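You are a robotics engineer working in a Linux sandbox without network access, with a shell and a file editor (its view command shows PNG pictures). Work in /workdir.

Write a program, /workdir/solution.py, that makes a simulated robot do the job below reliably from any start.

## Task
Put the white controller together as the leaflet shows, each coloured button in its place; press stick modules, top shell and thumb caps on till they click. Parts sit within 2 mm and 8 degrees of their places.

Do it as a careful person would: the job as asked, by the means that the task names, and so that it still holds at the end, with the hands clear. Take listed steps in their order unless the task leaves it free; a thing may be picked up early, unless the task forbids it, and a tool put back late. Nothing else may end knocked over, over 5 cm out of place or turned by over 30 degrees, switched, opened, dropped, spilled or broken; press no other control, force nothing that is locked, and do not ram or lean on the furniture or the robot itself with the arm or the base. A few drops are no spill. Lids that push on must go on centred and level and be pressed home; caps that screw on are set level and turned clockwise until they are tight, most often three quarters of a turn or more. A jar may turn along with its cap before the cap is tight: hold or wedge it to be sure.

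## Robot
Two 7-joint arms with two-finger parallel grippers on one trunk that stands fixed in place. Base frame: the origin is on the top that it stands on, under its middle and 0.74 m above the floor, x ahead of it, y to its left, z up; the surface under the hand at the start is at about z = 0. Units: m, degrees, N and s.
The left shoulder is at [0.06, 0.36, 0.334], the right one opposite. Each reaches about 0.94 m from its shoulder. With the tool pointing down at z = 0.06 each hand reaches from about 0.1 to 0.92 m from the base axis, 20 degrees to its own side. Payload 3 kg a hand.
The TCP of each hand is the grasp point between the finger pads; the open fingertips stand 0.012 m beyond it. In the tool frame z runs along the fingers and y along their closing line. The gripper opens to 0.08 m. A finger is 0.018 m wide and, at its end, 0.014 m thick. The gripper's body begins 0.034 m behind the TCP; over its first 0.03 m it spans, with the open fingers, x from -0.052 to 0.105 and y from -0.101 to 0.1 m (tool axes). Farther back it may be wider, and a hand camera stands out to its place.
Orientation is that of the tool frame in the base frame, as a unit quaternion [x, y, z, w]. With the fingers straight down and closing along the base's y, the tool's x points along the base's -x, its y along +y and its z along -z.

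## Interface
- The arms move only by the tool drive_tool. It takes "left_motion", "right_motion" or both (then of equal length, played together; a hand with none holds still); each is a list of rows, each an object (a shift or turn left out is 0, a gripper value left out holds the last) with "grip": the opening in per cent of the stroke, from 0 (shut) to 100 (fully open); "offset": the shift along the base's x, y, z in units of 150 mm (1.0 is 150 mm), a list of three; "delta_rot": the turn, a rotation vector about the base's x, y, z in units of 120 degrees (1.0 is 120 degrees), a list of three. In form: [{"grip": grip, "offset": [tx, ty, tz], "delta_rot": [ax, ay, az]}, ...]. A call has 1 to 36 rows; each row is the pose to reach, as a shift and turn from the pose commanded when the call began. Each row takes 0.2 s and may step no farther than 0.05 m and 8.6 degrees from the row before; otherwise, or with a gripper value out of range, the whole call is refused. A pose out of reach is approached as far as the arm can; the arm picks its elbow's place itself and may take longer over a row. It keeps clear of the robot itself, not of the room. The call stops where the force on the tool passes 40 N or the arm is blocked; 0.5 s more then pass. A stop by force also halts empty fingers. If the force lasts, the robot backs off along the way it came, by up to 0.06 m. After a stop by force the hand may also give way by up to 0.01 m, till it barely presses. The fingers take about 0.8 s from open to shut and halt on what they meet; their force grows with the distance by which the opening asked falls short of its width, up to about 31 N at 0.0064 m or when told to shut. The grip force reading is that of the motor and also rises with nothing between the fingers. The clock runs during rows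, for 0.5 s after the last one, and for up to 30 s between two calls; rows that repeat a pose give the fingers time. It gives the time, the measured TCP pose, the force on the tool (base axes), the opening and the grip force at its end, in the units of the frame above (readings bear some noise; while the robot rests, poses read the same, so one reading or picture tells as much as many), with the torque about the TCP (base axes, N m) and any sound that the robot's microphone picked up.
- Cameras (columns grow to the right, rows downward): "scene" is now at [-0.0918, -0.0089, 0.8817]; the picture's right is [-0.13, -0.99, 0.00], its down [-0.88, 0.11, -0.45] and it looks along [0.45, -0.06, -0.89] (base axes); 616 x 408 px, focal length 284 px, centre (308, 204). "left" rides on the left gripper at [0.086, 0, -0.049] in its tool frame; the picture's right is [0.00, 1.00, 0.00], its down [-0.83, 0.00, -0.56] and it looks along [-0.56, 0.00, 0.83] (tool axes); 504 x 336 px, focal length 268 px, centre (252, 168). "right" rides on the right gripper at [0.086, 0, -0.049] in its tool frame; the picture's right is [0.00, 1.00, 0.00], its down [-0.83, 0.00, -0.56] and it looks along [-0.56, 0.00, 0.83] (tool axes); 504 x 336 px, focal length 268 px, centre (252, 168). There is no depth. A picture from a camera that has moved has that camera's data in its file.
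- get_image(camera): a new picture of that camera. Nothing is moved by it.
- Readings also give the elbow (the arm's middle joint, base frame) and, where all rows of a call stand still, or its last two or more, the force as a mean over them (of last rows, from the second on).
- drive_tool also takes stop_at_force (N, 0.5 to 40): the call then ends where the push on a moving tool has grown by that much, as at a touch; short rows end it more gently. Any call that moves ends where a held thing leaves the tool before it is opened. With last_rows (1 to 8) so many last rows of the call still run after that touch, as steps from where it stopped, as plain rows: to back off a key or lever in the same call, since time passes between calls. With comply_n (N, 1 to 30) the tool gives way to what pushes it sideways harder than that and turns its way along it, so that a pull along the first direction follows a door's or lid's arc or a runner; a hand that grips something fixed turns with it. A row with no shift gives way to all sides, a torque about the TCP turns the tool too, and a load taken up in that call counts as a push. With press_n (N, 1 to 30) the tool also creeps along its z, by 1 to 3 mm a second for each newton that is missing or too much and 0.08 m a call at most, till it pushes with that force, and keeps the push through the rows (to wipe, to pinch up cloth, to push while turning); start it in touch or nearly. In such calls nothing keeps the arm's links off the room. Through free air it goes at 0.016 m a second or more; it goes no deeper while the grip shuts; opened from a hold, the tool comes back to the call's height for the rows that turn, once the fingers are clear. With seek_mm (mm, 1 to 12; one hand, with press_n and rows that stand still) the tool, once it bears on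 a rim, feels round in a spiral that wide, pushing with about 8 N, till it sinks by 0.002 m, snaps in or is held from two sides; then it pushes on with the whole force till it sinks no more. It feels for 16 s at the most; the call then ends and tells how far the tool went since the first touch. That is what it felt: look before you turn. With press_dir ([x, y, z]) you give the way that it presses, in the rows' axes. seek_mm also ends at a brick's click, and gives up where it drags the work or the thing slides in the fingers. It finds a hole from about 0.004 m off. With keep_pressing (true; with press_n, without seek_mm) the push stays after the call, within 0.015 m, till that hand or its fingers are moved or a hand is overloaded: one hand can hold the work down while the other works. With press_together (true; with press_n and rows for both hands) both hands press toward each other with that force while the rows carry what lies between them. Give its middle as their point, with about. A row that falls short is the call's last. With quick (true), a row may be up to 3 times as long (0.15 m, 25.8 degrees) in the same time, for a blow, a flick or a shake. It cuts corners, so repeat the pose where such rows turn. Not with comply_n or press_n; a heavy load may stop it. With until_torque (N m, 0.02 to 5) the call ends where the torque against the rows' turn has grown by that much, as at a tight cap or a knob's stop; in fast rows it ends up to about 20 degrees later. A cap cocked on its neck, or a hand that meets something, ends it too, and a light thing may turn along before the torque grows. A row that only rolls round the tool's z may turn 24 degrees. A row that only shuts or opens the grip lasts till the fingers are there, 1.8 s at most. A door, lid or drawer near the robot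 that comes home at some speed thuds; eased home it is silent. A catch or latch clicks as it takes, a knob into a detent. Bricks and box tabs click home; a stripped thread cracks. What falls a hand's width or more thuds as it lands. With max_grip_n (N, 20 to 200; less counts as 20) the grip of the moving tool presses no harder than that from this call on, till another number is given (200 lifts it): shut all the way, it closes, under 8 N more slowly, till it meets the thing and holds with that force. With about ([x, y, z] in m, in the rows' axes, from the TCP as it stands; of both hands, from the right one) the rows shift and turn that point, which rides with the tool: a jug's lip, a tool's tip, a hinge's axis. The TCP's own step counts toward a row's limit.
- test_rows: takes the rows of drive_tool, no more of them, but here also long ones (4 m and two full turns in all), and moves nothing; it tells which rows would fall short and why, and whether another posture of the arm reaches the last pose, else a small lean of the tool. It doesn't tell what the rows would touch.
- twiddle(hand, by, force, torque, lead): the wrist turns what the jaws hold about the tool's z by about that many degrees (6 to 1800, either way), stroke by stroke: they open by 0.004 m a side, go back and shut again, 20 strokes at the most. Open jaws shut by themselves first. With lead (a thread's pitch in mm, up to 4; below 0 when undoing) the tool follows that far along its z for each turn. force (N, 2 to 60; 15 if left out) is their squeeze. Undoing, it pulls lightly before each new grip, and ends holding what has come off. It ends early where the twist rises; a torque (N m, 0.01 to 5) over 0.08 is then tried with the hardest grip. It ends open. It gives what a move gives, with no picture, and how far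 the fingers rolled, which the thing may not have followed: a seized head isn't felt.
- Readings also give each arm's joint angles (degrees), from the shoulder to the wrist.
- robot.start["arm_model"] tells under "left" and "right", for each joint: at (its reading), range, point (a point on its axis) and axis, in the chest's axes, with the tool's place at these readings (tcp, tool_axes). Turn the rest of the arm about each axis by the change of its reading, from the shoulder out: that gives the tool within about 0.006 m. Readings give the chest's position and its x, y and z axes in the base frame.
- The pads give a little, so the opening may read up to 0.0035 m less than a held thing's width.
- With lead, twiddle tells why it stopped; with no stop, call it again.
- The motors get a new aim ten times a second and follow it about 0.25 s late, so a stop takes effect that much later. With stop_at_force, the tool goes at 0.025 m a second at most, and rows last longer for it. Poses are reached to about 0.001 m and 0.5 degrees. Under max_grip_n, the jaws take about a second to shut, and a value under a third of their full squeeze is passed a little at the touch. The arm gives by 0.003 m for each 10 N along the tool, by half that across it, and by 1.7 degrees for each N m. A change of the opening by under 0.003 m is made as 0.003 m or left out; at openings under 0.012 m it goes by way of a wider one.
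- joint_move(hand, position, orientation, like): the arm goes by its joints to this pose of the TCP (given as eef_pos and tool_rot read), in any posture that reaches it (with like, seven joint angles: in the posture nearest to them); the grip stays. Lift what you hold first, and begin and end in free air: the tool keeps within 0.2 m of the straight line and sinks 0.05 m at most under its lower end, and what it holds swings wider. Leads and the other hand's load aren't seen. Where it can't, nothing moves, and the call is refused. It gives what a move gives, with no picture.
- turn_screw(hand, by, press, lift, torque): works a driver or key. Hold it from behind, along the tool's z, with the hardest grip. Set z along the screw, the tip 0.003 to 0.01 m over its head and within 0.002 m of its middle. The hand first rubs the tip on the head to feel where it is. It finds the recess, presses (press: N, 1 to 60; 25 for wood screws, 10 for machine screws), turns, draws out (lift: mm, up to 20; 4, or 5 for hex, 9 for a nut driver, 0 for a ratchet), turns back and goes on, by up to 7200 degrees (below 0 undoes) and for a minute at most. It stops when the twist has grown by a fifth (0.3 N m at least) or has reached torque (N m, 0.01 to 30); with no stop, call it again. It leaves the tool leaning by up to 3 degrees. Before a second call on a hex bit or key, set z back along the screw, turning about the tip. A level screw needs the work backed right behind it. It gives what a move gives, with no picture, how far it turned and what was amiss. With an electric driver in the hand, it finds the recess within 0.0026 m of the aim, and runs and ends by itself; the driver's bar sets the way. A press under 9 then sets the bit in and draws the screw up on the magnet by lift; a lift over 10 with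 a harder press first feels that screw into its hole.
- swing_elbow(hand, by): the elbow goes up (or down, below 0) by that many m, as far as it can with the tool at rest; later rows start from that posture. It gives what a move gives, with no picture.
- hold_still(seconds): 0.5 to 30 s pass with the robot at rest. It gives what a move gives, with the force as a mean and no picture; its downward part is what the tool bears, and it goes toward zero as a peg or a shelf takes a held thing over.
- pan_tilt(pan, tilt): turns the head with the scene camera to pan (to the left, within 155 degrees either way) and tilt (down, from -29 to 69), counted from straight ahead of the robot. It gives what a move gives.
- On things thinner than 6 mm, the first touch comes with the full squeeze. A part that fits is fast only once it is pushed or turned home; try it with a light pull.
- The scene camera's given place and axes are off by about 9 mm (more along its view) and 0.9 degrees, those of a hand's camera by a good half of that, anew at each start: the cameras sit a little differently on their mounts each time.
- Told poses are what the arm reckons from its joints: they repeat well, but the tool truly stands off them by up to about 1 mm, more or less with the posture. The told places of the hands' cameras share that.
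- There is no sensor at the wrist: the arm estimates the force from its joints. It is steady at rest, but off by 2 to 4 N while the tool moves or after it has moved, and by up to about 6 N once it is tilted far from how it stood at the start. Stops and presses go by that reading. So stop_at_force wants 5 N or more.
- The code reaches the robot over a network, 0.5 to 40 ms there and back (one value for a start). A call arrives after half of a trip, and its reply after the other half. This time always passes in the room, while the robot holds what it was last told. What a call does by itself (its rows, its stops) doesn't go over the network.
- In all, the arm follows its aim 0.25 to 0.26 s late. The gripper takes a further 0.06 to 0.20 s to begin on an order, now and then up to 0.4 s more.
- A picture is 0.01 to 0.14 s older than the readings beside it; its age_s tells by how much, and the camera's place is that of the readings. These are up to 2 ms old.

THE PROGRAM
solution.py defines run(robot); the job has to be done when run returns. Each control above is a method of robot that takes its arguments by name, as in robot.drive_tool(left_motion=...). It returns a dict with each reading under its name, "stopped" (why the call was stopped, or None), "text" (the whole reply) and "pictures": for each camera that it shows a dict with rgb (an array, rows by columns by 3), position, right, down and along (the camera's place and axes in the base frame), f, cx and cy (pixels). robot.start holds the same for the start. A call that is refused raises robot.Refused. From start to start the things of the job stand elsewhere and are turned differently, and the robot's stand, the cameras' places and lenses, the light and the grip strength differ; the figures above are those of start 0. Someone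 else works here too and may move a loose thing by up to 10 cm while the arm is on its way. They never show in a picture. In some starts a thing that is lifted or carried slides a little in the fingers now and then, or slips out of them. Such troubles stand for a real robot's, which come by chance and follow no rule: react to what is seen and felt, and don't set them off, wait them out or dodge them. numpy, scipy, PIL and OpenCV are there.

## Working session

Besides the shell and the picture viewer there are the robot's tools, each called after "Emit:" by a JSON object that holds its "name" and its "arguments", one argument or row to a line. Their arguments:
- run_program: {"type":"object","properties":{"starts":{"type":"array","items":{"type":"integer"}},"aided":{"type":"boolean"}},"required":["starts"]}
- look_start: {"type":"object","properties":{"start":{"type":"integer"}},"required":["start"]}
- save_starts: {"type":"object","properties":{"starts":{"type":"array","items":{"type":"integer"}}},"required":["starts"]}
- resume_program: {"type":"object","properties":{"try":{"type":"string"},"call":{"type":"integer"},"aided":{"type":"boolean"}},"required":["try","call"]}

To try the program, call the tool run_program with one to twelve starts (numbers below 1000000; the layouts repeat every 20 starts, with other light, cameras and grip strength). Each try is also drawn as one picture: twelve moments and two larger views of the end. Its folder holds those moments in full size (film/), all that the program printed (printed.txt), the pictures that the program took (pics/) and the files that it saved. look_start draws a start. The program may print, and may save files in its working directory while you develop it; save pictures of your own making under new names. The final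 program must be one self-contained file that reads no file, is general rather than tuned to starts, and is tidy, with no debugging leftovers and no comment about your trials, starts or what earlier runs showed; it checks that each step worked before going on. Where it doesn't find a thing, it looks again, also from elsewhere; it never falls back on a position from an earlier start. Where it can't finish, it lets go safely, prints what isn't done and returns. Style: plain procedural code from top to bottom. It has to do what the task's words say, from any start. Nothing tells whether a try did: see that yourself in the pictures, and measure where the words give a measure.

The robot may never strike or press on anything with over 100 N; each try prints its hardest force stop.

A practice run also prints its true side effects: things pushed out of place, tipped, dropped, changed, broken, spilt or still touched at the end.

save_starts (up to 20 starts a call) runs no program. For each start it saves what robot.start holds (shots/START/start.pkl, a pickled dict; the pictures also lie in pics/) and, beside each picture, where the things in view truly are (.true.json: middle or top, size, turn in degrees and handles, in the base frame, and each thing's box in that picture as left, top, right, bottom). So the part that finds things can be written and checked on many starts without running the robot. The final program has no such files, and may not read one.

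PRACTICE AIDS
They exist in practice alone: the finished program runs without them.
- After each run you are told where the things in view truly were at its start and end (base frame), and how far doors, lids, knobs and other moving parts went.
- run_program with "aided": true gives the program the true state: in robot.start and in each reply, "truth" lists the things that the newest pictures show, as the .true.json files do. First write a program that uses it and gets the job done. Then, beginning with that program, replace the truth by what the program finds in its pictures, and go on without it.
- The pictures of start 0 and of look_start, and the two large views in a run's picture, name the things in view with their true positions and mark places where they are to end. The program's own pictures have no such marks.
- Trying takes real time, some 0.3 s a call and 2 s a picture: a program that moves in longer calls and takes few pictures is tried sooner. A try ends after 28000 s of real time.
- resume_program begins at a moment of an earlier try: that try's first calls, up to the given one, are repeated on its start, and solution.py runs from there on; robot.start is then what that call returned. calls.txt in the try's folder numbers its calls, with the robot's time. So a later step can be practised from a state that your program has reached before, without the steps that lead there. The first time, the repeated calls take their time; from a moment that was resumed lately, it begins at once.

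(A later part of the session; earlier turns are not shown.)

```bash
cd /workdir; sed -n 278,328p solution.py; echo .......; sed -n 620,960p solution.py
```

```text
        return index, np.zeros((0, 2)), np.zeros((0, 2))
    points = apply(to_camera, shape.points[index])
    pixels = project(view, points)
    along = project(view, points + 0.5 * shape.tangents[index] @ to_camera[:3, :3].T) - pixels
    keep = (lookup(view.free, pixels, cv2.BORDER_CONSTANT) > 0.99) & (points[:, 2] > 20)
    keep &= norm(along, axis=1) > 0.15 * view.focal / points[:, 2]
    return index[keep], pixels[keep], unit(along[keep])[:, ::-1] * [1, -1]


def find_edges(view, pixels, normals, reach):
    """For each pixel, how far along its normal the likeliest edge lies, and how clear it is (0 to 1)."""
    steps = np.arange(-reach - 1, reach + 1.01, 0.5)
    spots = pixels[:, None] + normals[:, None] * steps[:, None]
    along = normals[:, None, ::-1] * [1, -1]
    profile = sum(lookup(view.tones, spots + shift * along) for shift in (-1, 0, 1)) / 3
    slope = norm(profile[:, 2:] - profile[:, :-2], axis=2)
    before, here, after = slope[:, :-2], slope[:, 1:-1], slope[:, 2:]
    steps = steps[2:-2]
    clear = here ** 2 / (here ** 2 + view.noise ** 2) * ((here >= before) & (here > after))
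    best = np.argmax(clear * np.sqrt(here) * np.exp(-(steps / reach) ** 2 * 1.5), 1)
    pick = np.arange(len(pixels)), best
    fraction = (before[pick] - after[pick]) / np.minimum(before[pick] - 2 * here[pick] + after[pick], -1e-6) / 4
    return steps[best] + np.clip(fraction, -0.25, 0.25), clear[pick]


def robust_step(slopes, offsets, clears, scales, values, spread):
    """The change of the parameters that best takes up the offsets, paying less and less heed to those far off."""
    step = np.zeros(len(spread))
    for scale in scales:
        weights = clears / (1 + ((offsets - slopes @ step) / scale) ** 2) ** 2
        normal = slopes.T @ (slopes * weights[:, None]) + np.diag(spread ** -2)
        step = np.linalg.solve(normal, slopes.T @ (weights * offsets) - values / spread ** 2)
    return step


def fit_edges(shape, views, placed, spread, reaches=(5, 3, 2, 2, 1.5), others=(), start=None):
    """The parameters that lay the shape's edges on those in the views, and the share of edges matched; for that, each
    view may shift a little. placed(parameters, view) is the shape's pose in that camera; spread is how far each
    parameter is likely to go."""
    spread = np.asarray(spread, float)
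    values = np.zeros(len(spread)) if start is None else np.array(start, float)
    free, sights = np.flatnonzero(spread > 0), []
    for reach in reaches:
        sights = []
        for view in views:
            index, pixels, normals = visible_edges(shape, placed(values, view), view, others)
            if len(index) >= 5:
                moved = [project(view, apply(placed(values + 0.01 * np.eye(len(spread))[k], view), shape.points[index]))
                         for k in free]
                slopes = np.stack([((other - pixels) * normals).sum(1) / 0.01 for other in moved], 1)
                sights.append((slopes, *find_edges(view, pixels, normals, reach), normals))
.......

def pixels_of(view, points):
    return project(view, apply(inv(camera_of(view)), points))


def colour_field(view, blur=0.7):
    """The picture as log lightness, log red to green and log blue to green."""
    if ('colour', blur) not in view.fields:
        logs = np.log(cv2.GaussianBlur(view.rgb.astype(np.float32), (0, 0), blur) + 6)
        view.fields['colour', blur] = logs @ np.float32([[1 / 3, 1, 0], [1 / 3, -1, -1], [1 / 3, 0, 1]])
    return view.fields['colour', blur]


def colours_of(view, points, blur=0.7):
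    """The colours at the points, against the tray's; and which of them are in sight."""
    pixels = pixels_of(view, points)
    seen = lookup(view.free, pixels, cv2.BORDER_CONSTANT) > 0.99
    return lookup(colour_field(view, blur), pixels) - state.white[view.camera], seen


def balance_white(views):
    points = apply(state.base, [(u, v, 0) for u in range(-250, 251, 10) for v in range(-110, 121, 10)])
    samples = [colours[seen] for colours, seen in (colours_of(view, points) for view in views)]
    state.white[views[0].camera] = state.white[views[0].camera] + np.median(np.vstack(samples), 0)


def likeness(kind, colours, shaded=False):
    """How like the kind's the colours are, from 0 to 1; in the shade of the hand they are less sure."""
    shade, doubt = ((-0.3, 0, 0), (1.1, 0.09, 0.09)) if shaded else ((0, 0, 0), (0.4, 0.06, 0.06))
    misses = [norm((colours - colour - shade) / (doubt + norm(colour[1:]) * np.array([0, 0.17, 0.17])), axis=-1)
              for colour in kind.colours]
    return 1 / (1 + 0.25 * np.min(misses, 0) ** 2) ** 2


def colour_match(kind, views, pose):
    """How like the kind's the colours at that pose are; less for a part that is partly out of sight in all the views."""
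    colours, seen = map(np.array, zip(*(colours_of(view, apply(pose, kind.shape.inside)) for view in views)))
    shaded = min(view.told[2, 3] for view in views) < 110
    return likeness(kind, colours[seen].mean(0), shaded) * min(1, seen.any(0).mean() / 0.7) ** 2 if seen.any() else 0.0


def trust_in(kind, views, pose, match):
    """The score of a pose at which that share of edges is matched: the colours must be the kind's, and those of a
    marked part must grow warmer toward its mark."""
    score = match * colour_match(kind, views, pose) ** 0.5
    if kind.mark is not None:
        sights = [colours_of(view, apply(pose, kind.shape.inside)) for view in views]
        heights = kind.shape.inside[:, 2] - kind.shape.inside[:, 2].mean()
        warming = np.mean([colours @ (0, 1, -1) * heights * seen for colours, seen in sights])
        score *= np.interp(warming, (-0.2, 0.1), (0.6, 1))
    return score


def behind_leaflet(view, points):
    """Which of the points show against the leaflet or are hidden by it."""
    if state.leaflet is None:
        return np.zeros(points.shape[:-1], bool)
    eye, local = apply(inv(state.leaflet), camera_of(view)[:3, 3]), apply(inv(state.leaflet), points)
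    share = eye[2] / np.maximum(eye[2] - local[..., 2], 1e-6)
    crossing = eye + (local - eye) * share[..., None]
    return (abs(crossing[..., 0]) < LEAFLET_SIZE[0] / 2) & (crossing[..., 1] > 8) & (crossing[..., 1] < LEAFLET_SIZE[1])


def table_cells():
    """Points a little above the floor, 2 mm apart, in rows along the tray."""
    u, v = np.meshgrid(np.arange(-480, 560, 2.0), np.arange(-260, 320, 2.0))
    points = apply(state.base, np.dstack([u, v, 0 * u]))
    points[..., 2] = floor_at(points) + 9
    return points


def contrast_map(views, window, kind=None):
    """How much each cell stands out from the floor around it (in the kind's colour, if one is given)."""
    points = table_cells()
    total, weight = 0, 1e-3
    for view in views:
        colours, seen = colours_of(view, points, 1.0)
        seen &= ~behind_leaflet(view, points)
        coded = np.full(colours.shape, 128, np.uint8)
        for cells in (seen & (points[..., 2] == level) for level in np.unique(points[seen, 2])):
            coded[cells] = np.clip((colours[cells] - np.median(colours[cells], 0)) * 80 + 128.5, 0, 255)
        contrast = norm((coded - cv2.medianBlur(coded, window // 4 * 2 + 1).astype(float)) / 80 * [1, 3, 3], axis=2)
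        share = seen * unit(camera_of(view)[:3, 3] - points)[..., 2] ** 4
        total = total + share * contrast ** 2 / (contrast ** 2 + 0.25 ** 2) * (likeness(kind, colours) if kind else 1)
        weight = weight + share
    lines = [cv2.morphologyEx(total / weight, cv2.MORPH_OPEN, np.ones(size)) for size in ((1, window // 2), (window // 2, 1))]
    return total / weight - np.maximum(*lines)


def likely_spots(kind, views, contrast, known):
    """The places where a blob of this kind's size and colour stands out, best first, away from the known things."""
    points, contrast = table_cells(), contrast.copy()
    for thing in known:
        cells = np.zeros(contrast.shape, np.uint8)
        for cell in (points_of(thing) - points[0, 0]) @ state.base[:3, :2] / 2:
            cv2.circle(cells, cell.round().astype(int).tolist(), 5 if thing.kind.name == 'lower shell' else 2, 1, -1)
        contrast[ndimage.binary_fill_holes(cells)] = 0
    for hand in SIDE:
        contrast[norm((points - shoulder(hand))[..., :2], axis=2) < BODY_RADIUS - 10] = 0
    if state.leaflet is not None:
        across, _, out = np.moveaxis(apply(inv(state.leaflet), points), -1, 0)
        contrast[(abs(across) < LEAFLET_SIZE[0] / 2 + 5) & (out < 0)] = 0
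    scale = 1 + np.sqrt(kind.shape.size[0] * kind.shape.size[1]) / 6
    blobs = cv2.GaussianBlur(contrast, (0, 0), scale) - cv2.GaussianBlur(contrast, (0, 0), 2 * scale)
    peaks = (blobs == ndimage.maximum_filter(blobs, int(2 * scale))) & (blobs > 0.025)
    ranks = [blob * colour_match(kind, views, frame(spot - kind.shape.middle)) for spot, blob in zip(points[peaks], blobs[peaks])]
    return [points[peaks][k] for k in np.argsort(ranks)[::-1] if ranks[k] > 0.004]


def resting_poses(kind, spot):
    """The ways in which such a part can rest at the spot: on the tray, on the table or across the tray's edge."""
    shape, step = kind.shape, min(20, 340 / kind.shape.size.max())
    around = spot + np.c_[circle(shape.radius + 6), np.zeros(40)]
    floors = floor_at(around)
    turns = [(flat(0, 0, 0, yaw) @ frame(rotvec=(0, tilt, 0)) @ flat(0, 0, 0, roll), floor)
             for tilt in kind.tilts for yaw in np.arange(0, 360 if tilt % 180 else kind.period, step)
             for roll in range(0, kind.period if tilt % 180 else 1, 90) for floor in np.unique(floors)]
    if np.ptp(floors) and kind.name not in ('lower shell', 'top shell'):
        uphill = unit((around - spot).T @ (floors - floors.mean()))
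        level = [turn for turn, floor in turns if floor == floors.min() and tilt_of(turn) < 1]
        for turn, angle in product(level, np.array([200, 400, 600, 800]) / shape.size[:2].min()):
            side = max(np.r_[turn[:3, :2].T, -turn[:3, :2].T], key=uphill.dot)
            turns += [(frame(rotvec=np.cross(rising, [0, 0, angle])) @ turn, floors.min())
                      for rising in (uphill, side) if angle < 40]
    return [flat(*spot[:2], floor) @ frame(-apply(turn, shape.middle) * [1, 1, 0] - [0, 0, apply(turn, shape.sparse)[:, 2].min()]) @ turn
            for turn, floor in turns]


def loose(kind, pose, score):
    """A part as it is found; the score tells how surely, from 0 to 1."""
    return Record(kind=kind, pose=pose, score=score, seated=False, checked=False)


def match_at(kind, views, spot, radius, step=1.5, hints=()):
    """The best fit of such a part at rest near the spot."""
    views = [view for view in views if colours_of(view, spot[None])[1][0]]
    found, tried = [loose(kind, flat(*spot), 0.0)], []
    for _, pose in scan(kind.shape, views, [*hints, *resting_poses(kind, spot)], radius, step) if views else ():
        level = tilt_of(pose) < 1
        alike = [other for other in tried if pose[:3, 2] @ other[:3, 2] > 0.95 and abs(pose[2, 3] - other[2, 3]) < 4
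                 and level == (tilt_of(other) < 1)]
        if not alike and (level or len(tried) < 5):
            tried.append(pose)
            tilt = 0.3 if tilt_of(pose) % 180 < 1 else 4
            pose, match = fit_pose(kind.shape, views, pose, [3, 3, 0.3 + tilt / 4, tilt, tilt, 5], (3, 2, 1.5))
            floor = floor_at(apply(pose, kind.shape.middle))
            if tilt_of(pose) < 5 and abs(pose[2, 3] - floor) < 2:
                pose = flat(*pose[:2, 3], floor, yaw_of(pose))
            points = apply(pose, kind.shape.sparse)
            likely = np.mean(points[:, 2] > floor_at(points) - 1.5) * (0.85 if tilt_of(pose) > 135 else 1)
            likely *= 0.92 if any(pose[:3, 2] @ hint[:3, 2] < -0.5 for hint in hints) else 1
            found.append(loose(kind, pose, likely * trust_in(kind, views, pose, match)))
    return max(found, key=lambda thing: thing.score)


def under(thing, points):
    """Which of the points lie in or under the thing."""
    local = inv(thing.pose)
    return hidden(thing.kind.shape, apply(local, points), 1e6 * local[:3, 2], 70.0)


def could_rest(shape, pose):
    """How well a part could rest at this pose, from 0 to 1: it neither sinks into the assembly nor floats above it."""
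    def buried(points):
        return np.any([points[:, 2] < floor_at(points), *(under(thing, points) for thing in others)], 0)

    others = [thing for thing in state.things if thing.seated or thing.kind.shape is not shape]
    touches = buried(apply(pose, shape.sparse) - (0, 0, 4)).any()
    return (1 - buried(apply(pose, shape.inside)).mean()) ** 2 * (1 if touches else 0.5) * (0.85 if tilt_of(pose) > 135 else 1)


def match_anyhow(kind, views, spot, radius, hints=()):
    """The best fit of such a part with its middle near the spot, at any height and leaning any way."""
    shape, step = kind.shape, 1 + kind.shape.radius / 35
    turns = resting_poses(kind, spot)
    if shape.radius < 40:
        turns += [flat(0, 0, 0, yaw) @ frame(rotvec=(0, tilt, 0)) @ flat(0, 0, 0, roll)
                  for yaw in range(0, 360, 30) for tilt in (45, 135) for roll in range(0, kind.period, max(45, kind.period // 4))]
    tries = [frame(spot + (0, 0, z) - apply(turn, shape.middle)) @ turn for turn in turns for z in (-4, 0, 4)]
    scanned = [pose for _, pose in scan(shape, views, tries, radius, step)[:40]]
    best = [pose for k, pose in enumerate(scanned) if not any(much_alike(shape, pose, other) for other in scanned[:k])][:8]
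    for lean in (20, 10, 5):
        leans = [[nudged(pose, [0, 0, z, *turn, 0], shape.middle) for turn in [(0, 0), *circle(lean)[::5]]
                  for z in (-lean / 4, 0, lean / 4)] for pose in best]
        scanned = sorted((scan(shape, views, tries, 3 * step, step)[0] for tries in leans), key=lambda item: -item[0])
        best = [pose for _, pose in scanned[:-1] or scanned]
    fits = [fit_pose(shape, views, pose, [2, 2, 2, 6, 6, 6], SLOWLY[2:]) for pose in [*hints, *best]]
    found = [loose(kind, pose, trust_in(kind, views, pose, match) * could_rest(shape, pose)) for pose, match in fits]
    for thing, twin in product(found, state.things):
        if twin.seated and twin.kind.shape is shape and norm(middle_of(thing) - middle_of(twin)) < 0.6 * shape.size[0] + 2:
            thing.score = 0.0
    return max(found, key=lambda thing: thing.score)


def much_alike(shape, first, second):
    return norm(apply(first - second, shape.middle)) < 0.4 * shape.radius + 2 and first[:3, 2] @ second[:3, 2] > 0.9


def with_true_turn(kind, views, pose):
    """The pose, turned so that the kind's mark fits, if it has one."""
    if kind.mark is None:
        return pose
    fits = [fit_pose(kind.mark, views, pose @ flat(0, 0, 0, yaw), [1, 1, 1.2, 0, 0, 8], SLOWLY) for yaw in (-8, 0, 8)]
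    return pose @ flat(0, 0, 0, yaw_of(inv(pose) @ max(fits, key=lambda fit: fit[1])[0]))


def outline_misses(kind, view, poses):
    """For each pose, how far the part's outline differs in form from its patch of colour in the view (pixels)."""
    ways = circle(1.0)
    rims = [pixels_of(view, apply(pose, kind.shape.points)) for pose in poses]
    (left, top), (right, bottom) = rims[0].min(0) - 5, rims[0].max(0) + 5
    pixels = np.moveaxis(np.mgrid[left:right:0.25, top:bottom:0.25], 0, -1)
    hue = lookup(colour_field(view), pixels)[..., 1:] @ kind.colours[0, 1:]
    around = np.median(np.r_[hue[0], hue[-1], hue[:, 0], hue[:, -1]])
    patches = ndimage.label(hue >= 0.8 * around + 0.2 * np.percentile(hue, 85))[0]
    reach = (pixels[patches == np.bincount(patches[patches > 0]).argmax()] @ ways.T).max(0)
    smooth = np.c_[ways, ways ** 2, ways.prod(1)]
    return norm([reach - (rim @ ways.T).max(0) for rim in rims] @ (np.eye(len(ways)) - smooth @ pinv(smooth)), axis=1)


def right_way_round(kind, views, pose):
    """A button's pose or the same end for end, whichever fits better; its ends differ only by a bevel."""
    poses = [pose, pose @ frame((0, 0, kind.shape.size[2]), (180, 0, 0))]
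    matches = np.array([fit_pose(kind.shape, views, pose, [1, 1, 1, 2, 2, 2], SLOWLY[4:])[1] for pose in poses])
    odds = matches ** (1 if 45 < tilt_of(pose) < 135 else 2.5) / sum(outline_misses(kind, view, poses) for view in views)
    return poses[np.argmax(odds * [0.8 if tilt_of(pose) > 135 else 1 for pose in poses])]


def find_stray(kind, views):
    """The likeliest part of this kind lying on or beside the assembly."""
    cells = apply(state.things[0].pose, np.moveaxis(np.mgrid[-110:111:2, -104:57:2, 3:46:2], 0, -1))
    sights = [colours_of(view, cells.reshape(len(cells), -1, 3), 1.5) for view in views]
    alike = np.prod([np.where(seen, likeness(kind, colours, True), 0.3) for colours, seen in sights], 0).reshape(cells.shape[:3])
    for thing in state.things:
        if thing.seated and thing.kind is kind:
            alike[norm(cells - middle_of(thing), axis=3) < kind.shape.size.max() / 2] = 0
    scale = np.minimum(kind.shape.size[0] / 7, (6, 6, 2))
    blobs = ndimage.gaussian_filter(alike, scale) - ndimage.gaussian_filter(alike, 2 * scale) / 2
    peaks = blobs == ndimage.maximum_filter(blobs, 4 * scale + 1)
    spots = cells[peaks][np.argsort(-blobs[peaks])[:9 if kind.shape.radius < 40 else 2]]
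    best = loose(kind, flat(*spots[0]), 0.0)
    for spot in takewhile(lambda _: best.score * doubt_of(best) < 0.5, spots):
        best = max(best, match_anyhow(kind, views, spot, 5 + 0.6 * kind.shape.radius), key=lambda thing: thing.score * doubt_of(thing))
    return match_anyhow(kind, views, middle_of(best), 0.7 * kind.shape.radius, [best.pose])


def is_stray(thing):
    """True for a loose part that lies in the lower shell, on it or against it."""
    shell = state.things[0]
    return hidden(shell.kind.shape, apply(inv(shell.pose), points_of(thing)), np.array([0, 0, -1e6]), 70.0).any()


def points_of(thing):
    return apply(thing.pose, thing.kind.shape.sparse)


def middle_of(thing):
    return apply(thing.pose, thing.kind.shape.middle)


def find_leaflet(views):
    """The leaflet's pose: x along its foot, y up the sheet, z out of its face."""
    width, height = LEAFLET_SIZE
    panels = [(x, y, 100.8, 88) for x in (-151.2, -50.4, 50.4, 151.2) for y in (141, 228.5)]
    panels += [(x, 52, 201.6, 90) for x in (-100.8, 100.8)]
    sheet = build([(box(width, height, 0, height / 2), -1, 0)] + [(box(w, h, x, y), 0, 0.1) for x, y, w, h in panels], 6.0)
    guess = state.base @ flat(0, 180, -TRAY_SIZE[2])
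    tries = [guess @ flat(0, 0, 0, yaw) @ frame(rotvec=(62, 0, 0)) for yaw in range(-12, 13, 3)]
    return fit_pose(sheet, views, scan(sheet, views, tries, 120, 4, 300)[0][1], [5, 5, 0.3, 0.1, 0.3, 1])


def overlap(first, second):
    reach = sum(np.sort(thing.kind.shape.size)[1] for thing in (first, second)) / 2
    return norm((middle_of(first) - middle_of(second))[:2]) < 0.65 * reach


def doubt_of(thing):
    """A factor on the score of a find at a place where there has proved to be no such part."""
    return 0.4 if any(other.kind is thing.kind and overlap(thing, other) for other in state.refuted) else 1.0


def best_apart(candidates, kinds, known):
    """The best of the candidates, no more of a kind than are wanted, that overlap neither each other nor known things."""
    found = []
    for thing in sorted(candidates, key=lambda thing: -thing.score * thing.kind.shape.radius ** 0.2):
        wanted = sum(other.kind is thing.kind for other in found) < kinds.count(thing.kind)
        if wanted and not any(overlap(thing, other) for other in known + found):
            found.append(thing)
    return found


def find_parts(views, kinds, known):
    """The parts of these kinds (one entry for each part wanted) that the views show beside the known things."""
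    candidates, contrast = [], contrast_map(views, 70)
    for kind in sorted({kind.name: kind for kind in kinds}.values(), key=lambda kind: -kind.shape.radius):
        large, sure = kind.shape.radius > 40, [thing for thing in candidates if thing.score > 0.5]
        for spot in likely_spots(kind, views, contrast_map(views, 400, kind) if large else contrast, known + sure)[:2 if large else 24]:
            thing = match_at(kind, views, spot, *((40, 3) if large else (min(5 + 0.9 * kind.shape.radius, 20), 1.5)))
            thing.score *= doubt_of(thing)
            candidates.append(thing)
            if thing.score > 0.5 and not any(overlap(thing, other) for other in sure):
                sure.append(thing)
            if sum(other.kind is kind for other in sure) >= kinds.count(kind):
                break
    return best_apart([thing for thing in candidates if thing.score > 0.18], kinds, known)


def read_buttons(views):
    """The kinds of button that the leaflet's view from above shows left, top, right and bottom, or None."""
    kinds = [kind for name, kind in state.kinds.items() if name.endswith(' button')]
    hues = unit(np.array([kind.colours[0, 1:] for kind in kinds]))
    dots = np.array([(-8.6, 0, 0), (0, 8.6, 0), (8.6, 0, 0), (0, -8.6, 0)]) + (129.5, 64.5, 0)
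    shifts = np.array([(x, y, 0) for x in range(-12, 13) for y in range(-12, 13)])
    readings = []
    for view in views:
        colours, seen = colours_of(view, apply(state.leaflet, shifts[:, None] + dots))
        for order in permutations(range(4)):
            alike = np.exp(8 * ((unit(colours[..., 1:]) * hues[list(order)]).sum(2) - 1))
            strength = norm(colours[..., 1:], axis=2) * alike * seen
            readings.append(((strength.min(1) + strength.mean(1) / 2).max(), order))
    (best, order), *others = sorted(readings, reverse=True)
    clear = best > 0.3 and all(score < 0.85 * best for score, other in others if other != order)
    return [kinds[k] for k in order] if clear else None


# ---------------------------------------------------------------- room for the hand

def obstacles(*ignored):
    """Points on everything that the hand must keep off, apart from the floor."""
    clouds = [points_of(thing) for thing in state.things if thing not in (*ignored, state.load)]
    edge = np.array([(u, v, 0) for u in np.arange(-270, 271, 3) for v in (-130, 130)]
                    + [(u, v, 0) for v in np.arange(-130, 131, 3) for u in (-270, 270)]) + TRAY_MIDDLE
    pegs = [(*point, 7) for peg in ((-34.7, 34.6), (34.7, 34.6), (-76.2, 3), (76.2, 3), (0, -34.5)) for point in circle(4, *peg)[::4]]
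    clouds += [apply(state.base, edge), apply(state.base, pegs)]
    if state.leaflet is not None:
        sheet = [(x, y, 3) for x in np.arange(-212, 213, 8) for y in np.arange(0, 310, 8)]
        sides = [(x, y, z) for x in (-212, 212) for y in np.arange(0, 310, 8) for z in range(-140, 0, 10)]
        clouds.append(apply(state.leaflet, sheet + sides))
    return np.vstack(clouds)
```

```bash
cd /workdir; sed -n 960,1400p solution.py
```

```text
def blocks_with_load(gap):
    if state.load is None:
        return hand_blocks(gap)
    points = apply(state.load.held, state.load.kind.shape.sparse)
    return np.vstack([hand_blocks(gap), [(points.min(0), points.max(0))]])


def room(tool, blocks, cloud):
    """The least distance of the blocks from the cloud and the robot's body, up to 20 mm; heights, being better known,
    count threefold."""
    def beyond(points):
        return np.maximum(blocks[:, None, 0] - points, points - blocks[:, None, 1])

    corners = apply(tool, corners_of(blocks))
    if (corners[:, 2] - floor_at(corners)).min() < 0.4 or abs(apply(inv(state.base), corners)[:, 0]).max() > 560:
        return -1.0
    body = apply(inv(tool), shoulder('left' if tool[1, 3] > 0 else 'right') - np.outer(range(0, 340, 10), (0, 0, 1)))
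    from_body = norm(np.maximum(beyond(body), 0), axis=2).min() - BODY_RADIUS
    local = apply(inv(tool), cloud)
    outside = beyond(local[((local > blocks[:, 0].min(0) - 20) & (local < blocks[:, 1].max(0) + 20)).all(1)])
    distances = norm(np.maximum(outside, 0) * [1, 1, 3], axis=2) + np.minimum(outside.max(2), 0)
    return min(distances.min(initial=20.0), from_body)


def strain(hand, tool):
    """A cost that grows as the arm nears its limits, at this pose or in lifting the tool from it; infinite beyond."""
    spares = []
    for pose in (tool, frame((0, 0, 60)) @ tool):
        wrist, elbow, (_, _, _, bend, twist, fold, roll) = joints_for(hand, pose)
        from_mast = min(norm(wrist[:2]) - 120, norm(apply(pose, (0, 0, -WRIST))[:2]) - 105)
        spares.append([(25 + SIDE[hand] * (shoulder(hand) - elbow)[1]) / 1.5, bend - 30, 2 * (170 - bend), 100 - abs(twist),
                       fold + 24, 150 - abs(roll + 45), (wrist[2] - 100) / 2, 470 - abs(apply(inv(state.base), wrist)[0]),
                       from_mast / 2])
    spare = np.min(spares, 0)
    return 6 * np.exp(-spare / 12).sum() if spare.min() > 0 else np.inf


def posture_trouble(hand, angles):
    """A cost for an arm that is near its limits, and for a right elbow that stands out toward the wall."""
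    outward = shoulder('right')[1] - arm_at(hand, angles)[2][3, 1]
    return np.clip(5 - leeway(hand, angles), 0, 5) + max(0, outward - 22) / 10


def pose_cost(hand, tool, gap, cloud):
    """A cost for strain, for being near the cloud and for being like a pose that has failed before."""
    cost = strain(hand, tool)
    distance = room(tool, hand_blocks(gap), cloud) if cost < np.inf else 0
    if distance < 0.4:
        return np.inf
    changes = [inv(pose) @ tool for other, pose in state.failed if other == hand]
    return cost + 10 / distance + 8 * sum(norm(change[:3, 3]) < 18 and norm(rotvec_of(change)) < 20 for change in changes)


def taking_cost(plan, cloud):
    """The cost of the plan's tool pose; infinite if the fingers, in closing, would catch something else."""
    cost = pose_cost(plan.hand, plan.tool, plan.gap, cloud)
    return cost if cost < np.inf and room(plan.tool, hand_blocks(plan.width + 1), cloud) > 0 else np.inf


def change_cost(hand, tool):
    """A small cost for changing hands or turning the tool."""
    return norm(rotvec_of(inv(state.aim[hand]) @ tool)) / 90 if hand == state.hand else 2.5


def cheapest(options, finish, slack=1.0):
    """Of options (cost, ...), the plan with the least cost; finish(...) gives the further cost and the plan."""
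    least, best = np.inf, None
    for cost, *option in sorted(options, key=lambda option: option[0]):
        if cost + slack >= least:
            break
        further, plan = finish(*option)
        if cost + further < least:
            least, best = cost + further, plan
    return least, best


# ---------------------------------------------------------------- choosing grips

def seat_pose(seat):
    """Where the seat is; what carries it is taken to stand upright at its own seat's height."""
    if seat.parent is None:
        return state.things[0].pose @ seat.pose
    carrier = seat.parent.filled.pose
    ideal = seat_pose(seat.parent)
    turn = wrap(yaw_of(carrier) - yaw_of(ideal), seat.parent.kind.period)
    return flat(*carrier[:2, 3], ideal[2, 3], yaw_of(ideal) + turn) @ seat.pose


def squared(thing, seat):
    """Of the turns with which the part fits its seat, the one nearest to how it lies."""
    return flat(0, 0, 0, round(yaw_of(inv(seat_pose(seat)) @ thing.pose) / thing.kind.period) * thing.kind.period)


def lies_in(thing, seat):
    """True if the part lies much as it should in the seat, though perhaps not all the way down."""
    off = inv(seat_pose(seat) @ squared(thing, seat)) @ thing.pose
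    return norm(off[:2, 3]) < 3 and off[2, 3] < thing.kind.entry and tilt_of(off) < 10 and abs(yaw_of(off)) < 8


def carrier_of(seat):
    return seat.parent.filled if seat.parent else state.things[0]


def carried_by(carrier):
    """The part of the assembly and all that sits on it."""
    seats = [seat for seat in state.seats if seat.filled and carrier_of(seat) is carrier]
    return [carrier] + [thing for seat in seats for thing in carried_by(seat.filled)]


def hold_at(turn, offset, tip):
    """The tool's pose in a part's frame for a grip from above."""
    return flat(0, 0, 0, turn - 90) @ tool_at((offset, 0, tip + 12), 0)


def plan_insertion(thing, seat):
    """A grip from above with which the part can be both taken and put in its seat, or None."""
    kind, cloud = thing.kind, obstacles(thing)
    if tilt_of(thing.pose) > kind.patch[2] / 2.5:
        return None
    level = flat(*thing.pose[:3, 3], yaw_of(thing.pose))
    options = []
    for hand, tip, offset in product(SIDE, kind.tips, kind.offsets):
        holds = [(turn, width, hold_at(turn, offset, tip)) for turn, width, _ in kind.grips]
        placings = {turn: pose_cost(hand, seat_pose(seat) @ hold, width + 5, cloud) for turn, width, hold in holds}
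        for turn, width, hold in holds:
            placing, other = min((cost + abs(wrap(other + yaw_of(seat_pose(seat)) - turn - yaw_of(level))) / 300, other)
                                 for other, cost in placings.items() if (other - turn) % kind.period == 0)
            cost = placing + change_cost(hand, level @ hold) + kind.tips.index(tip) + 0.4 * (offset != kind.offsets[0])
            plan = dict(hand=hand, thing=thing, width=width, tool=level @ hold, held=inv(hold), turn=flat(0, 0, 0, other - turn), way=None)
            options += [(cost + extra, Record(gap=width + play, **plan)) for play, extra in ((10, 0), (5, 1.5))]
    return cheapest(options, lambda plan: (taking_cost(plan, cloud), plan))[1]


def righting(kind, held):
    """The lean at which to put down a part so that it ends as upright as can be, how far it must then fall, and a cost."""
    pitch = np.degrees(np.arctan2(*(DOWN @ held)[[0, 2], 2]))
    choices = []
    for tilt in {*kind.tilts, *(-tilt for tilt in kind.tilts)}:
        final = np.clip(wrap(tilt - pitch), *LEANS)
        rest = abs(wrap(pitch + final - tilt))
        if rest < (10 if kind.shape.size[0] < 10 else 22):
            tool = tool_at((0, 0, 0), 0, final)
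            fall = max(0, apply(tool @ held, kind.shape.sparse)[:, 2].min() - apply(tool, corners_of(hand_blocks(0)))[:, 2].min() + 0.8)
            choices.append((abs(tilt) / 3 + (rest / 11) ** 2 + fall ** 2 / 4 + (final / 45) ** 2, final, fall))
    return min(choices, default=(np.inf, 0.0, 0.0))


def rough_holds(thing):
    """Grips for a part in any pose, the tool leaning or not: cost, tool pose, the part's pose in the tool, width."""
    kind = thing.kind
    half, low, high = kind.patch
    patch = np.array([(x, 0, z) for x in np.linspace(-half, half, 1 + min(int(half), 6)) for z in np.linspace(low, high, 12)])
    is_round = len(kind.grips) > 4
    for turn, width, place in [*kind.grips[::2 if is_round and tilt_of(thing.pose) < 7 else 1], *kind.spare]:
        grip = flat(0, 0, 0, turn - 90) @ flat(place, 0)
        square = thing.pose @ grip
        slope, yaw = np.degrees(np.arctan2(square[2, 1], norm(square[:2, 1]))), heading(square[:3, 1]) - 90
        if abs(slope) > (8 if is_round else 25):
            continue
        levelled = nudged(square, np.r_[0, 0, 0, apply(flat(0, 0, 0, yaw), (-slope, 0, 0))], patch.mean(0))
        centre, bottom = apply(levelled, patch.mean(0)), points_of(thing)[:, 2].min()
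        faces = [apply(levelled, patch)] + [apply(square, patch + (0, side * width / 2, 0)) for side in (-1, 1)]
        for lean, along, lift in product((-32, -22, -11, 0, 13, 26, 39, 51), range(-14, 15, 2), (1.2, 3, 5.5, 8.8, 11.5)):
            height = bottom + lift + 12 * np.cos(np.radians(lean)) + 9 * abs(np.sin(np.radians(lean)))
            tool = flat(*centre[:2], height, yaw) @ tool_at((along, 0, 0), 0, lean)
            x, _, z = np.moveaxis(apply(inv(tool), faces), -1, 0)
            bite = ((abs(x) < 8.3) & (z < 11.3) & (z > -7)).mean(1).min()
            if bite > 0.2:
                held = inv(tool) @ levelled @ inv(grip)
                cost = 1.2 / bite + abs(slope) / 8 + (lean / 45) ** 2 + abs(place) / 4 + righting(kind, held)[0]
                yield cost, tool, held, width, lean


def free_spots(thing):
    """Places on the tray for putting a part down, each with a cost for being crowded or far; and what is in the way."""
    spots = apply(state.base, [(u, v, 0) for u in range(-240, 241, 20) for v in range(-100, 111, 20)])
    cloud = obstacles(thing)
    clutter = cKDTree(cloud[(cloud[:, 2] > state.base[2, 3] + 1) & (cloud[:, 2] < 80), :2])
    half = thing.kind.shape.size[:2].min() / 2
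    free = clutter.query(spots[:, :2])[0] - half
    inside = (TRAY_SIZE[:2] / 2 - abs(apply(inv(state.base), spots) - TRAY_MIDDLE)[:, :2]).min(1) - half
    costs = 90 / np.clip(free, 1, 70) + norm(spots - middle_of(thing), axis=1) / 200
    return [(cost, spot) for cost, spot, ok in zip(costs, spots, (free > 10) & (inside > 14)) if ok], clutter


def plan_put_down(hand, thing, held, gap, places, cloud):
    """The cost and the tool pose for putting a held part down at a free place; if it is to lie, where it can be raised.
    A large part is turned toward the way it is to go in."""
    def finish(tool, spot):
        points = apply(tool @ held, np.vstack([shape.inside, shape.sparse[::4]]))
        free = clutter.query(points[:, :2])[0].min()
        if free < 8 or floor_at(points).min() < state.base[2, 3]:
            return np.inf, tool
        cost = pose_cost(hand, frame((0, 0, 0.5)) @ tool, gap, cloud) + max(0, 2 - free / 10)
        if cost < np.inf and tilt_of(tool @ held) > 45:
            cost += min(pose_cost(other, tool_at(spot + (0, 0, 18), heading((tool @ held)[:3, 2]) + flip, lean), gap + 15, cloud)
                        for other in SIDE for flip, lean in zip((180, 0), LEANS))
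        return cost, tool

    shape, (spots, clutter), options = thing.kind.shape, places, []
    _, lean, fall = righting(thing.kind, held)
    for yaw in range(0, 360, 30):
        tool = tool_at((0, 0, 0), yaw, lean)
        points = apply(tool @ held, shape.sparse)
        foot = np.r_[points.mean(0)[:2], points[:, 2].min() - fall]
        askew = abs(yaw_of(inv(state.base) @ tool @ held)) / 40 if shape.radius > 40 else 0
        options += [(cost + askew, frame(spot - foot) @ tool, spot) for cost, spot in spots]
    return cheapest(options, finish)


def plan_move(thing, *ignored):
    """A grip with which the part can be taken and put down at a free place, upright if that can be done, or None."""
    cloud, places, put_downs = obstacles(thing, *ignored), free_spots(thing), {}

    def finish(plan, key):
        cost = taking_cost(plan, cloud)
        if cost < np.inf and key not in put_downs:
            put_downs[key] = plan_put_down(plan.hand, thing, plan.held, plan.gap, places, cloud)[0]
        return cost + put_downs.get(key, np.inf) - 4, plan

    options, arms = [], {}
    for cost, tool, held, width, lean in rough_holds(thing):
        for hand in SIDE if cost < np.inf else ():
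            key = hand, lean, round(yaw_of(tool @ DOWN))
            if key not in arms:
                arms[key] = strain(hand, tool) < np.inf and change_cost(hand, tool) + 4
            options += [(cost + arms[key] + extra, Record(hand=hand, thing=thing, width=width, gap=width + play, tool=tool,
                                                         held=held, turn=None, way=None), key)
                        for play, extra in ((10, 0), (5, 1.5)) if arms[key]]
    return cheapest(options, finish)[1]


def finger_behind(points, cloud, aside, length, half):
    """The lowest place from which a fingertip of that length and half width can push the points along x without
    meeting the cloud: the x of its face and the height of its end. None if there is no such place."""
    x, y, z = (points - (0, aside, 0)).T
    lane = cloud[abs(cloud[:, 1] - aside) < half + 1]
    for tip in np.arange(z.min() + 1, z[abs(y) < half - 2].max(initial=0) - 2, 0.5):
        face = x[(z > tip) & (abs(y) < half)].min() - 1.5
        if not ((lane[:, 0] > face - length - 0.8) & (lane[:, 0] < face + 30) & (lane[:, 2] > tip - 0.6)).any():
            return face, tip
    return None


def plan_push(thing):
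    """A stroke with which one finger moves the part toward free room, from behind it or else on top of it; or None."""
    def finish(plan):
        poses = (frame(share * plan.way) @ plan.tool for share in (0, 0.33, 0.67, 1))
        costs = [pose_cost(plan.hand, pose, plan.gap, cloud) for pose in poses]
        return np.mean(costs) / 2 if room(plan.tool, hand_blocks(plan.gap), points) > 0 else np.inf, plan

    points, cloud, clutter, options = points_of(thing), obstacles(thing), free_spots(thing)[1], []
    fingers = [(turn, 14, 9, 35, 0) for turn in (90, -90)] + [(180, 18, 7, -9, across) for across in (42, -42)]
    for yaw in range(0, 360, 20):
        along, local = flat(*middle_of(thing)[:2], 0, yaw), inv(thing.pose)
        way, own, others = 30 * along[:3, 0], apply(inv(along), points), apply(inv(along), cloud)
        blocking = hidden(thing.kind.shape, apply(local, cloud), apply(local, -1e4 * way), 30.0).sum()
        crowding = 15 - np.minimum(clutter.query((points + way)[:, :2])[0], 15).mean()
        cost = 4 * np.log1p(blocking) + crowding / 2 + (state.base[2, 3] - floor_at(points + way)).mean()
        top = own[norm(own[:, :2], axis=1) < 17, 2].max(initial=middle_of(thing)[2]) + 0.5
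        for (turn, length, half, ahead, across), aside in product(fingers, (0, 4, -4, 8, -8)):
            behind = finger_behind(own, others, aside, length, half)
            face, tip = behind or (length / 2 + 3, top)
            tool = along @ tool_at((face + ahead, aside + across, tip + 12), turn)
            extra = abs(aside) / 4 + (10 / (own[:, 2].max() - tip) if behind else 12)
            options += [(cost + extra + change_cost(hand, tool), Record(hand=hand, thing=thing, gap=70, tool=tool, way=way,
                                                                       on_top=not behind))
                        for hand in SIDE if strain(hand, tool) < np.inf]
    return cheapest(options, finish)[1]


def wanted_for(seat):
    """The loose parts that fit the seat, the one looked at last or else the nearest first."""
    things = [thing for thing in state.things if not thing.seated and thing.kind is seat.kind]
    return sorted(things, key=lambda thing: norm(middle_of(thing) - seat_pose(seat)[:3, 3]) * (thing is not state.inspected))


def choose_plan(seat):
    """What to do next for the seat: put a part in, move one to where that can be done, or move its neighbour away.
    A part that lies on the assembly is moved off it before all else."""
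    for thing in filter(is_stray, wanted_for(seat)):
        return plan_move(thing) or plan_insertion(thing, seat)
    for thing in wanted_for(seat):
        plan = plan_insertion(thing, seat) or plan_move(thing)
        if plan:
            return plan
    for thing in wanted_for(seat):
        others = [other for other in state.things if not other.seated and other is not thing]
        neighbours = sorted(others, key=lambda other: norm(middle_of(other) - middle_of(thing)))[:3]
        for other, ignored in [(other, [other]) for other in neighbours] + [(other, neighbours) for other in neighbours]:
            plan = plan_move(thing, *ignored) and plan_move(other)
            if plan:
                return plan
    return None


# ---------------------------------------------------------------- travelling and looking

def raised(hand, pose, height):
    lowest = apply(pose, corners_of(blocks_with_load(opening(hand))))[:, 2].min()
    return frame((0, 0, max(0, height - lowest))) @ pose


def at_ease(hand, pose):
    """An upright tool pose near this one, well within reach and well away from the leaflet."""
    numbers = tool_numbers(hand, pose)
    local = apply(inv(state.base), numbers[:3])
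    span = (apply(state.base, (local[0], min(local[1], 50), 0)) - shoulder(hand))[:2]
    position = np.r_[shoulder(hand)[:2] + unit(span) * np.clip(norm(span), 420, 680), 130]
    middle = easy_yaw(hand, position)
    return tool_at(position, np.clip(numbers[6], middle - 135, middle + 135))


def ways_to(hand, goal):
    """Ways up, across and down to the goal: a cost, the poses, and the leg that is gone by the joints, if any."""
    start = state.aim[hand]
    height = 8 + max([points_of(thing)[:, 2].max() for thing in state.things if thing is not state.load] + [35])
    by_joints = 1.0 if state.load else -1.5 if max(start[2, 3], goal[2, 3]) > HIGH else 0.5
    crossings = ((0, None), (50, None), (35, 2), (80, 2), (130, 2))
    ends = [[pose, at_ease(hand, pose)] if pose[2, 3] < HIGH else [pose] for pose in (start, goal)]
    for first, last, (rise, leg) in product(*ends, crossings):
        cost = rise / 100 + 0.35 * (first is not start) + 0.35 * (last is not goal) + (by_joints if leg else 0)
        yield cost, [start] + [raised(hand, pose, height + rise) for pose in (start, first, last, goal)] + [goal], leg


def way_trouble(hand, way, leg, blocks, cloud):
    """A cost for coming near things or the arm's limits on the way, and for an elbow that has strayed at its end."""
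    angles, trouble = joint_angles(hand), 0.0
    for k, (first, last) in enumerate(zip(way, way[1:])):
        if k == leg:
            end = follow(hand, joints_for(hand, last)[2], last)
            postures = np.linspace(angles, end, 3 + int(abs(end - angles).max() / 6))[1:]
            poses = [arm_at(hand, posture)[0] for posture in postures]
        else:
            poses = [] if np.allclose(first, last, atol=0.01) else way_between(hand, first, last, 25)
            postures = postures_along(hand, angles, poses)
        for angles, pose in zip(postures, poses):
            trouble += posture_trouble(hand, angles)
            if 0 < k < 4:
                trouble += 3 * max(0, 1 - room(pose, blocks, cloud) / (15 if k == leg else 6))
    return trouble + max(0, abs(angles[2]) - 15) / 10


def glide(hand, way, grip):
    """Go through the poses, pausing at each. True if the tool got to the last one."""
    poses = []
    for first, last in zip([state.aim[hand]] + way, way):
        if not np.allclose(first, last, atol=0.01):
            poses += way_between(hand, first, last, 25 if state.load else 40) + [last]
    return drive(hand, poses + way[-1:], grip)


def travel(hand, goal, grip=None):
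    """Go to the goal by the clearest way. True if the tool got there."""
    cloud, blocks = obstacles(), blocks_with_load(max(opening(hand), grip or 0))
    cost, (way, leg) = cheapest(ways_to(hand, goal), lambda *way: (way_trouble(hand, *way, blocks, cloud), way), 0.1)
    clear = not leg or glide(hand, way[1:leg + 1], grip) and (swing(hand, way[leg + 1]) or not state.reading.get('stopped'))
    arrived = clear and glide(hand, way[leg + 1 if leg else 1:], grip)
    if not arrived and (not state.load or holding(hand)):
        state.failed.append((hand, goal))
    return arrived


def park(hand):
    goal = tool_at((500, 420, 420) if hand == 'left' else (640, -270, 420), -45 * SIDE[hand])
    if not (travel(hand, goal, 80) or travel(hand, goal, 80) or swing(hand, goal)):
        raise Stuck('the ' + hand + ' arm could not be drawn back')


def use(hand):
    if state.hand != hand:
        park(state.hand)
    state.hand = hand


def look(hand, target, yaw, lean, distance):
    use(hand)
    travel(hand, viewing_pose(target, yaw, lean, distance), 80)
    return photo(hand)


def two_views(hand, pose, lift, grip=None):
    """Pictures from beside and above the tool pose and from straight above it; None if the hand did not get there."""
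    near, cloud, gap = frame((0, 0, lift)) @ pose, obstacles(), max(opening(hand), grip or 0)
    steps = apply(flat(0, 0, 0, tool_numbers(hand, pose)[6]),
                  [(40, 0, 28), (15, 35, 28), (15, -35, 28), (-15, 30, 28), (-15, -30, 28), (0, 0, 40)])
    limit = max(8, pose_cost(hand, near, 0, cloud) + 2)
    far = min((frame(step) @ near for step in steps), key=lambda far: max(pose_cost(hand, far, gap, cloud), limit))
    if travel(hand, far, grip):
        first = photo(hand)
        if move(hand, frame((0, 0, 28)) @ near, near, step=15, rest=2):
            return [first, photo(hand)]
    if not state.load or holding(hand):
        state.failed.append((hand, pose))
    return None


def survey(variant):
    """Pictures of the whole table from above; each variant takes them from other places."""
    x, y = ((350, 0), (300, 60), (385, -60), (290, -30))[variant % 4]
    rows = {'right': (-320, -190, -60), 'left': (210, 70)}
    return [look(hand, (max(x, 350 if abs(row) > 300 else 0), row + y, 7), -90 * SIDE[hand], 30, 270)
            for hand in sorted(SIDE, key=lambda hand: hand != state.hand) for row in rows[hand]]


def close_views():
    """Pictures of the assembly from three sides."""
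    target = apply(state.things[0].pose, (0, -13, 15))
    return [look(state.hand, target, -yaw * SIDE[state.hand], lean, 160) for yaw, lean in ((0, 0), (90, 30), (170, 0))]


def open_seats():
    return [seat for seat in state.seats if not seat.filled]


def find_loose_parts(views, close=()):
    """Find all the parts that are still to be put in; if the one wanted next is not clearly on the table, it may have
    fallen onto the assembly, which the close views show."""
    wanted, seated = [seat.kind for seat in open_seats()], [thing for thing in state.things if thing.seated]
    found = find_parts(views, wanted, seated)
    state.things, state.inspected = seated + found, None
    for some, share in ((close, 1), (close[:2], 0.8), (close[1:], 0.8)):
        if some and sum(thing.kind is wanted[0] and thing.score > 0.42 for thing in found) < wanted.count(wanted[0]):
            stray = find_stray(wanted[0], some)
            if stray.score * share > 0.28:
                stray.score *= share * doubt_of(stray)
                others = [thing for thing in found if thing.kind is not stray.kind]
                found = others + best_apart([thing for thing in found if thing not in others] + [stray], wanted, [])
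                state.things = seated + found


def inspect(plan):
    """Look closely at the part that the plan is to take. False if it is not there."""
    hand, thing, shape = plan.hand, plan.thing, plan.thing.kind.shape
    use(hand)
    state.inspected = None
    tips, heights = apply(plan.tool, corners_of(hand_blocks(plan.gap)))[:, 2].min(), points_of(thing)[:, 2]
    views = two_views(hand, plan.tool, heights.max() + max(0, state.base[2, 3] - heights.min()) + 8 - tips, plan.gap)
    if not views:
        return True
```

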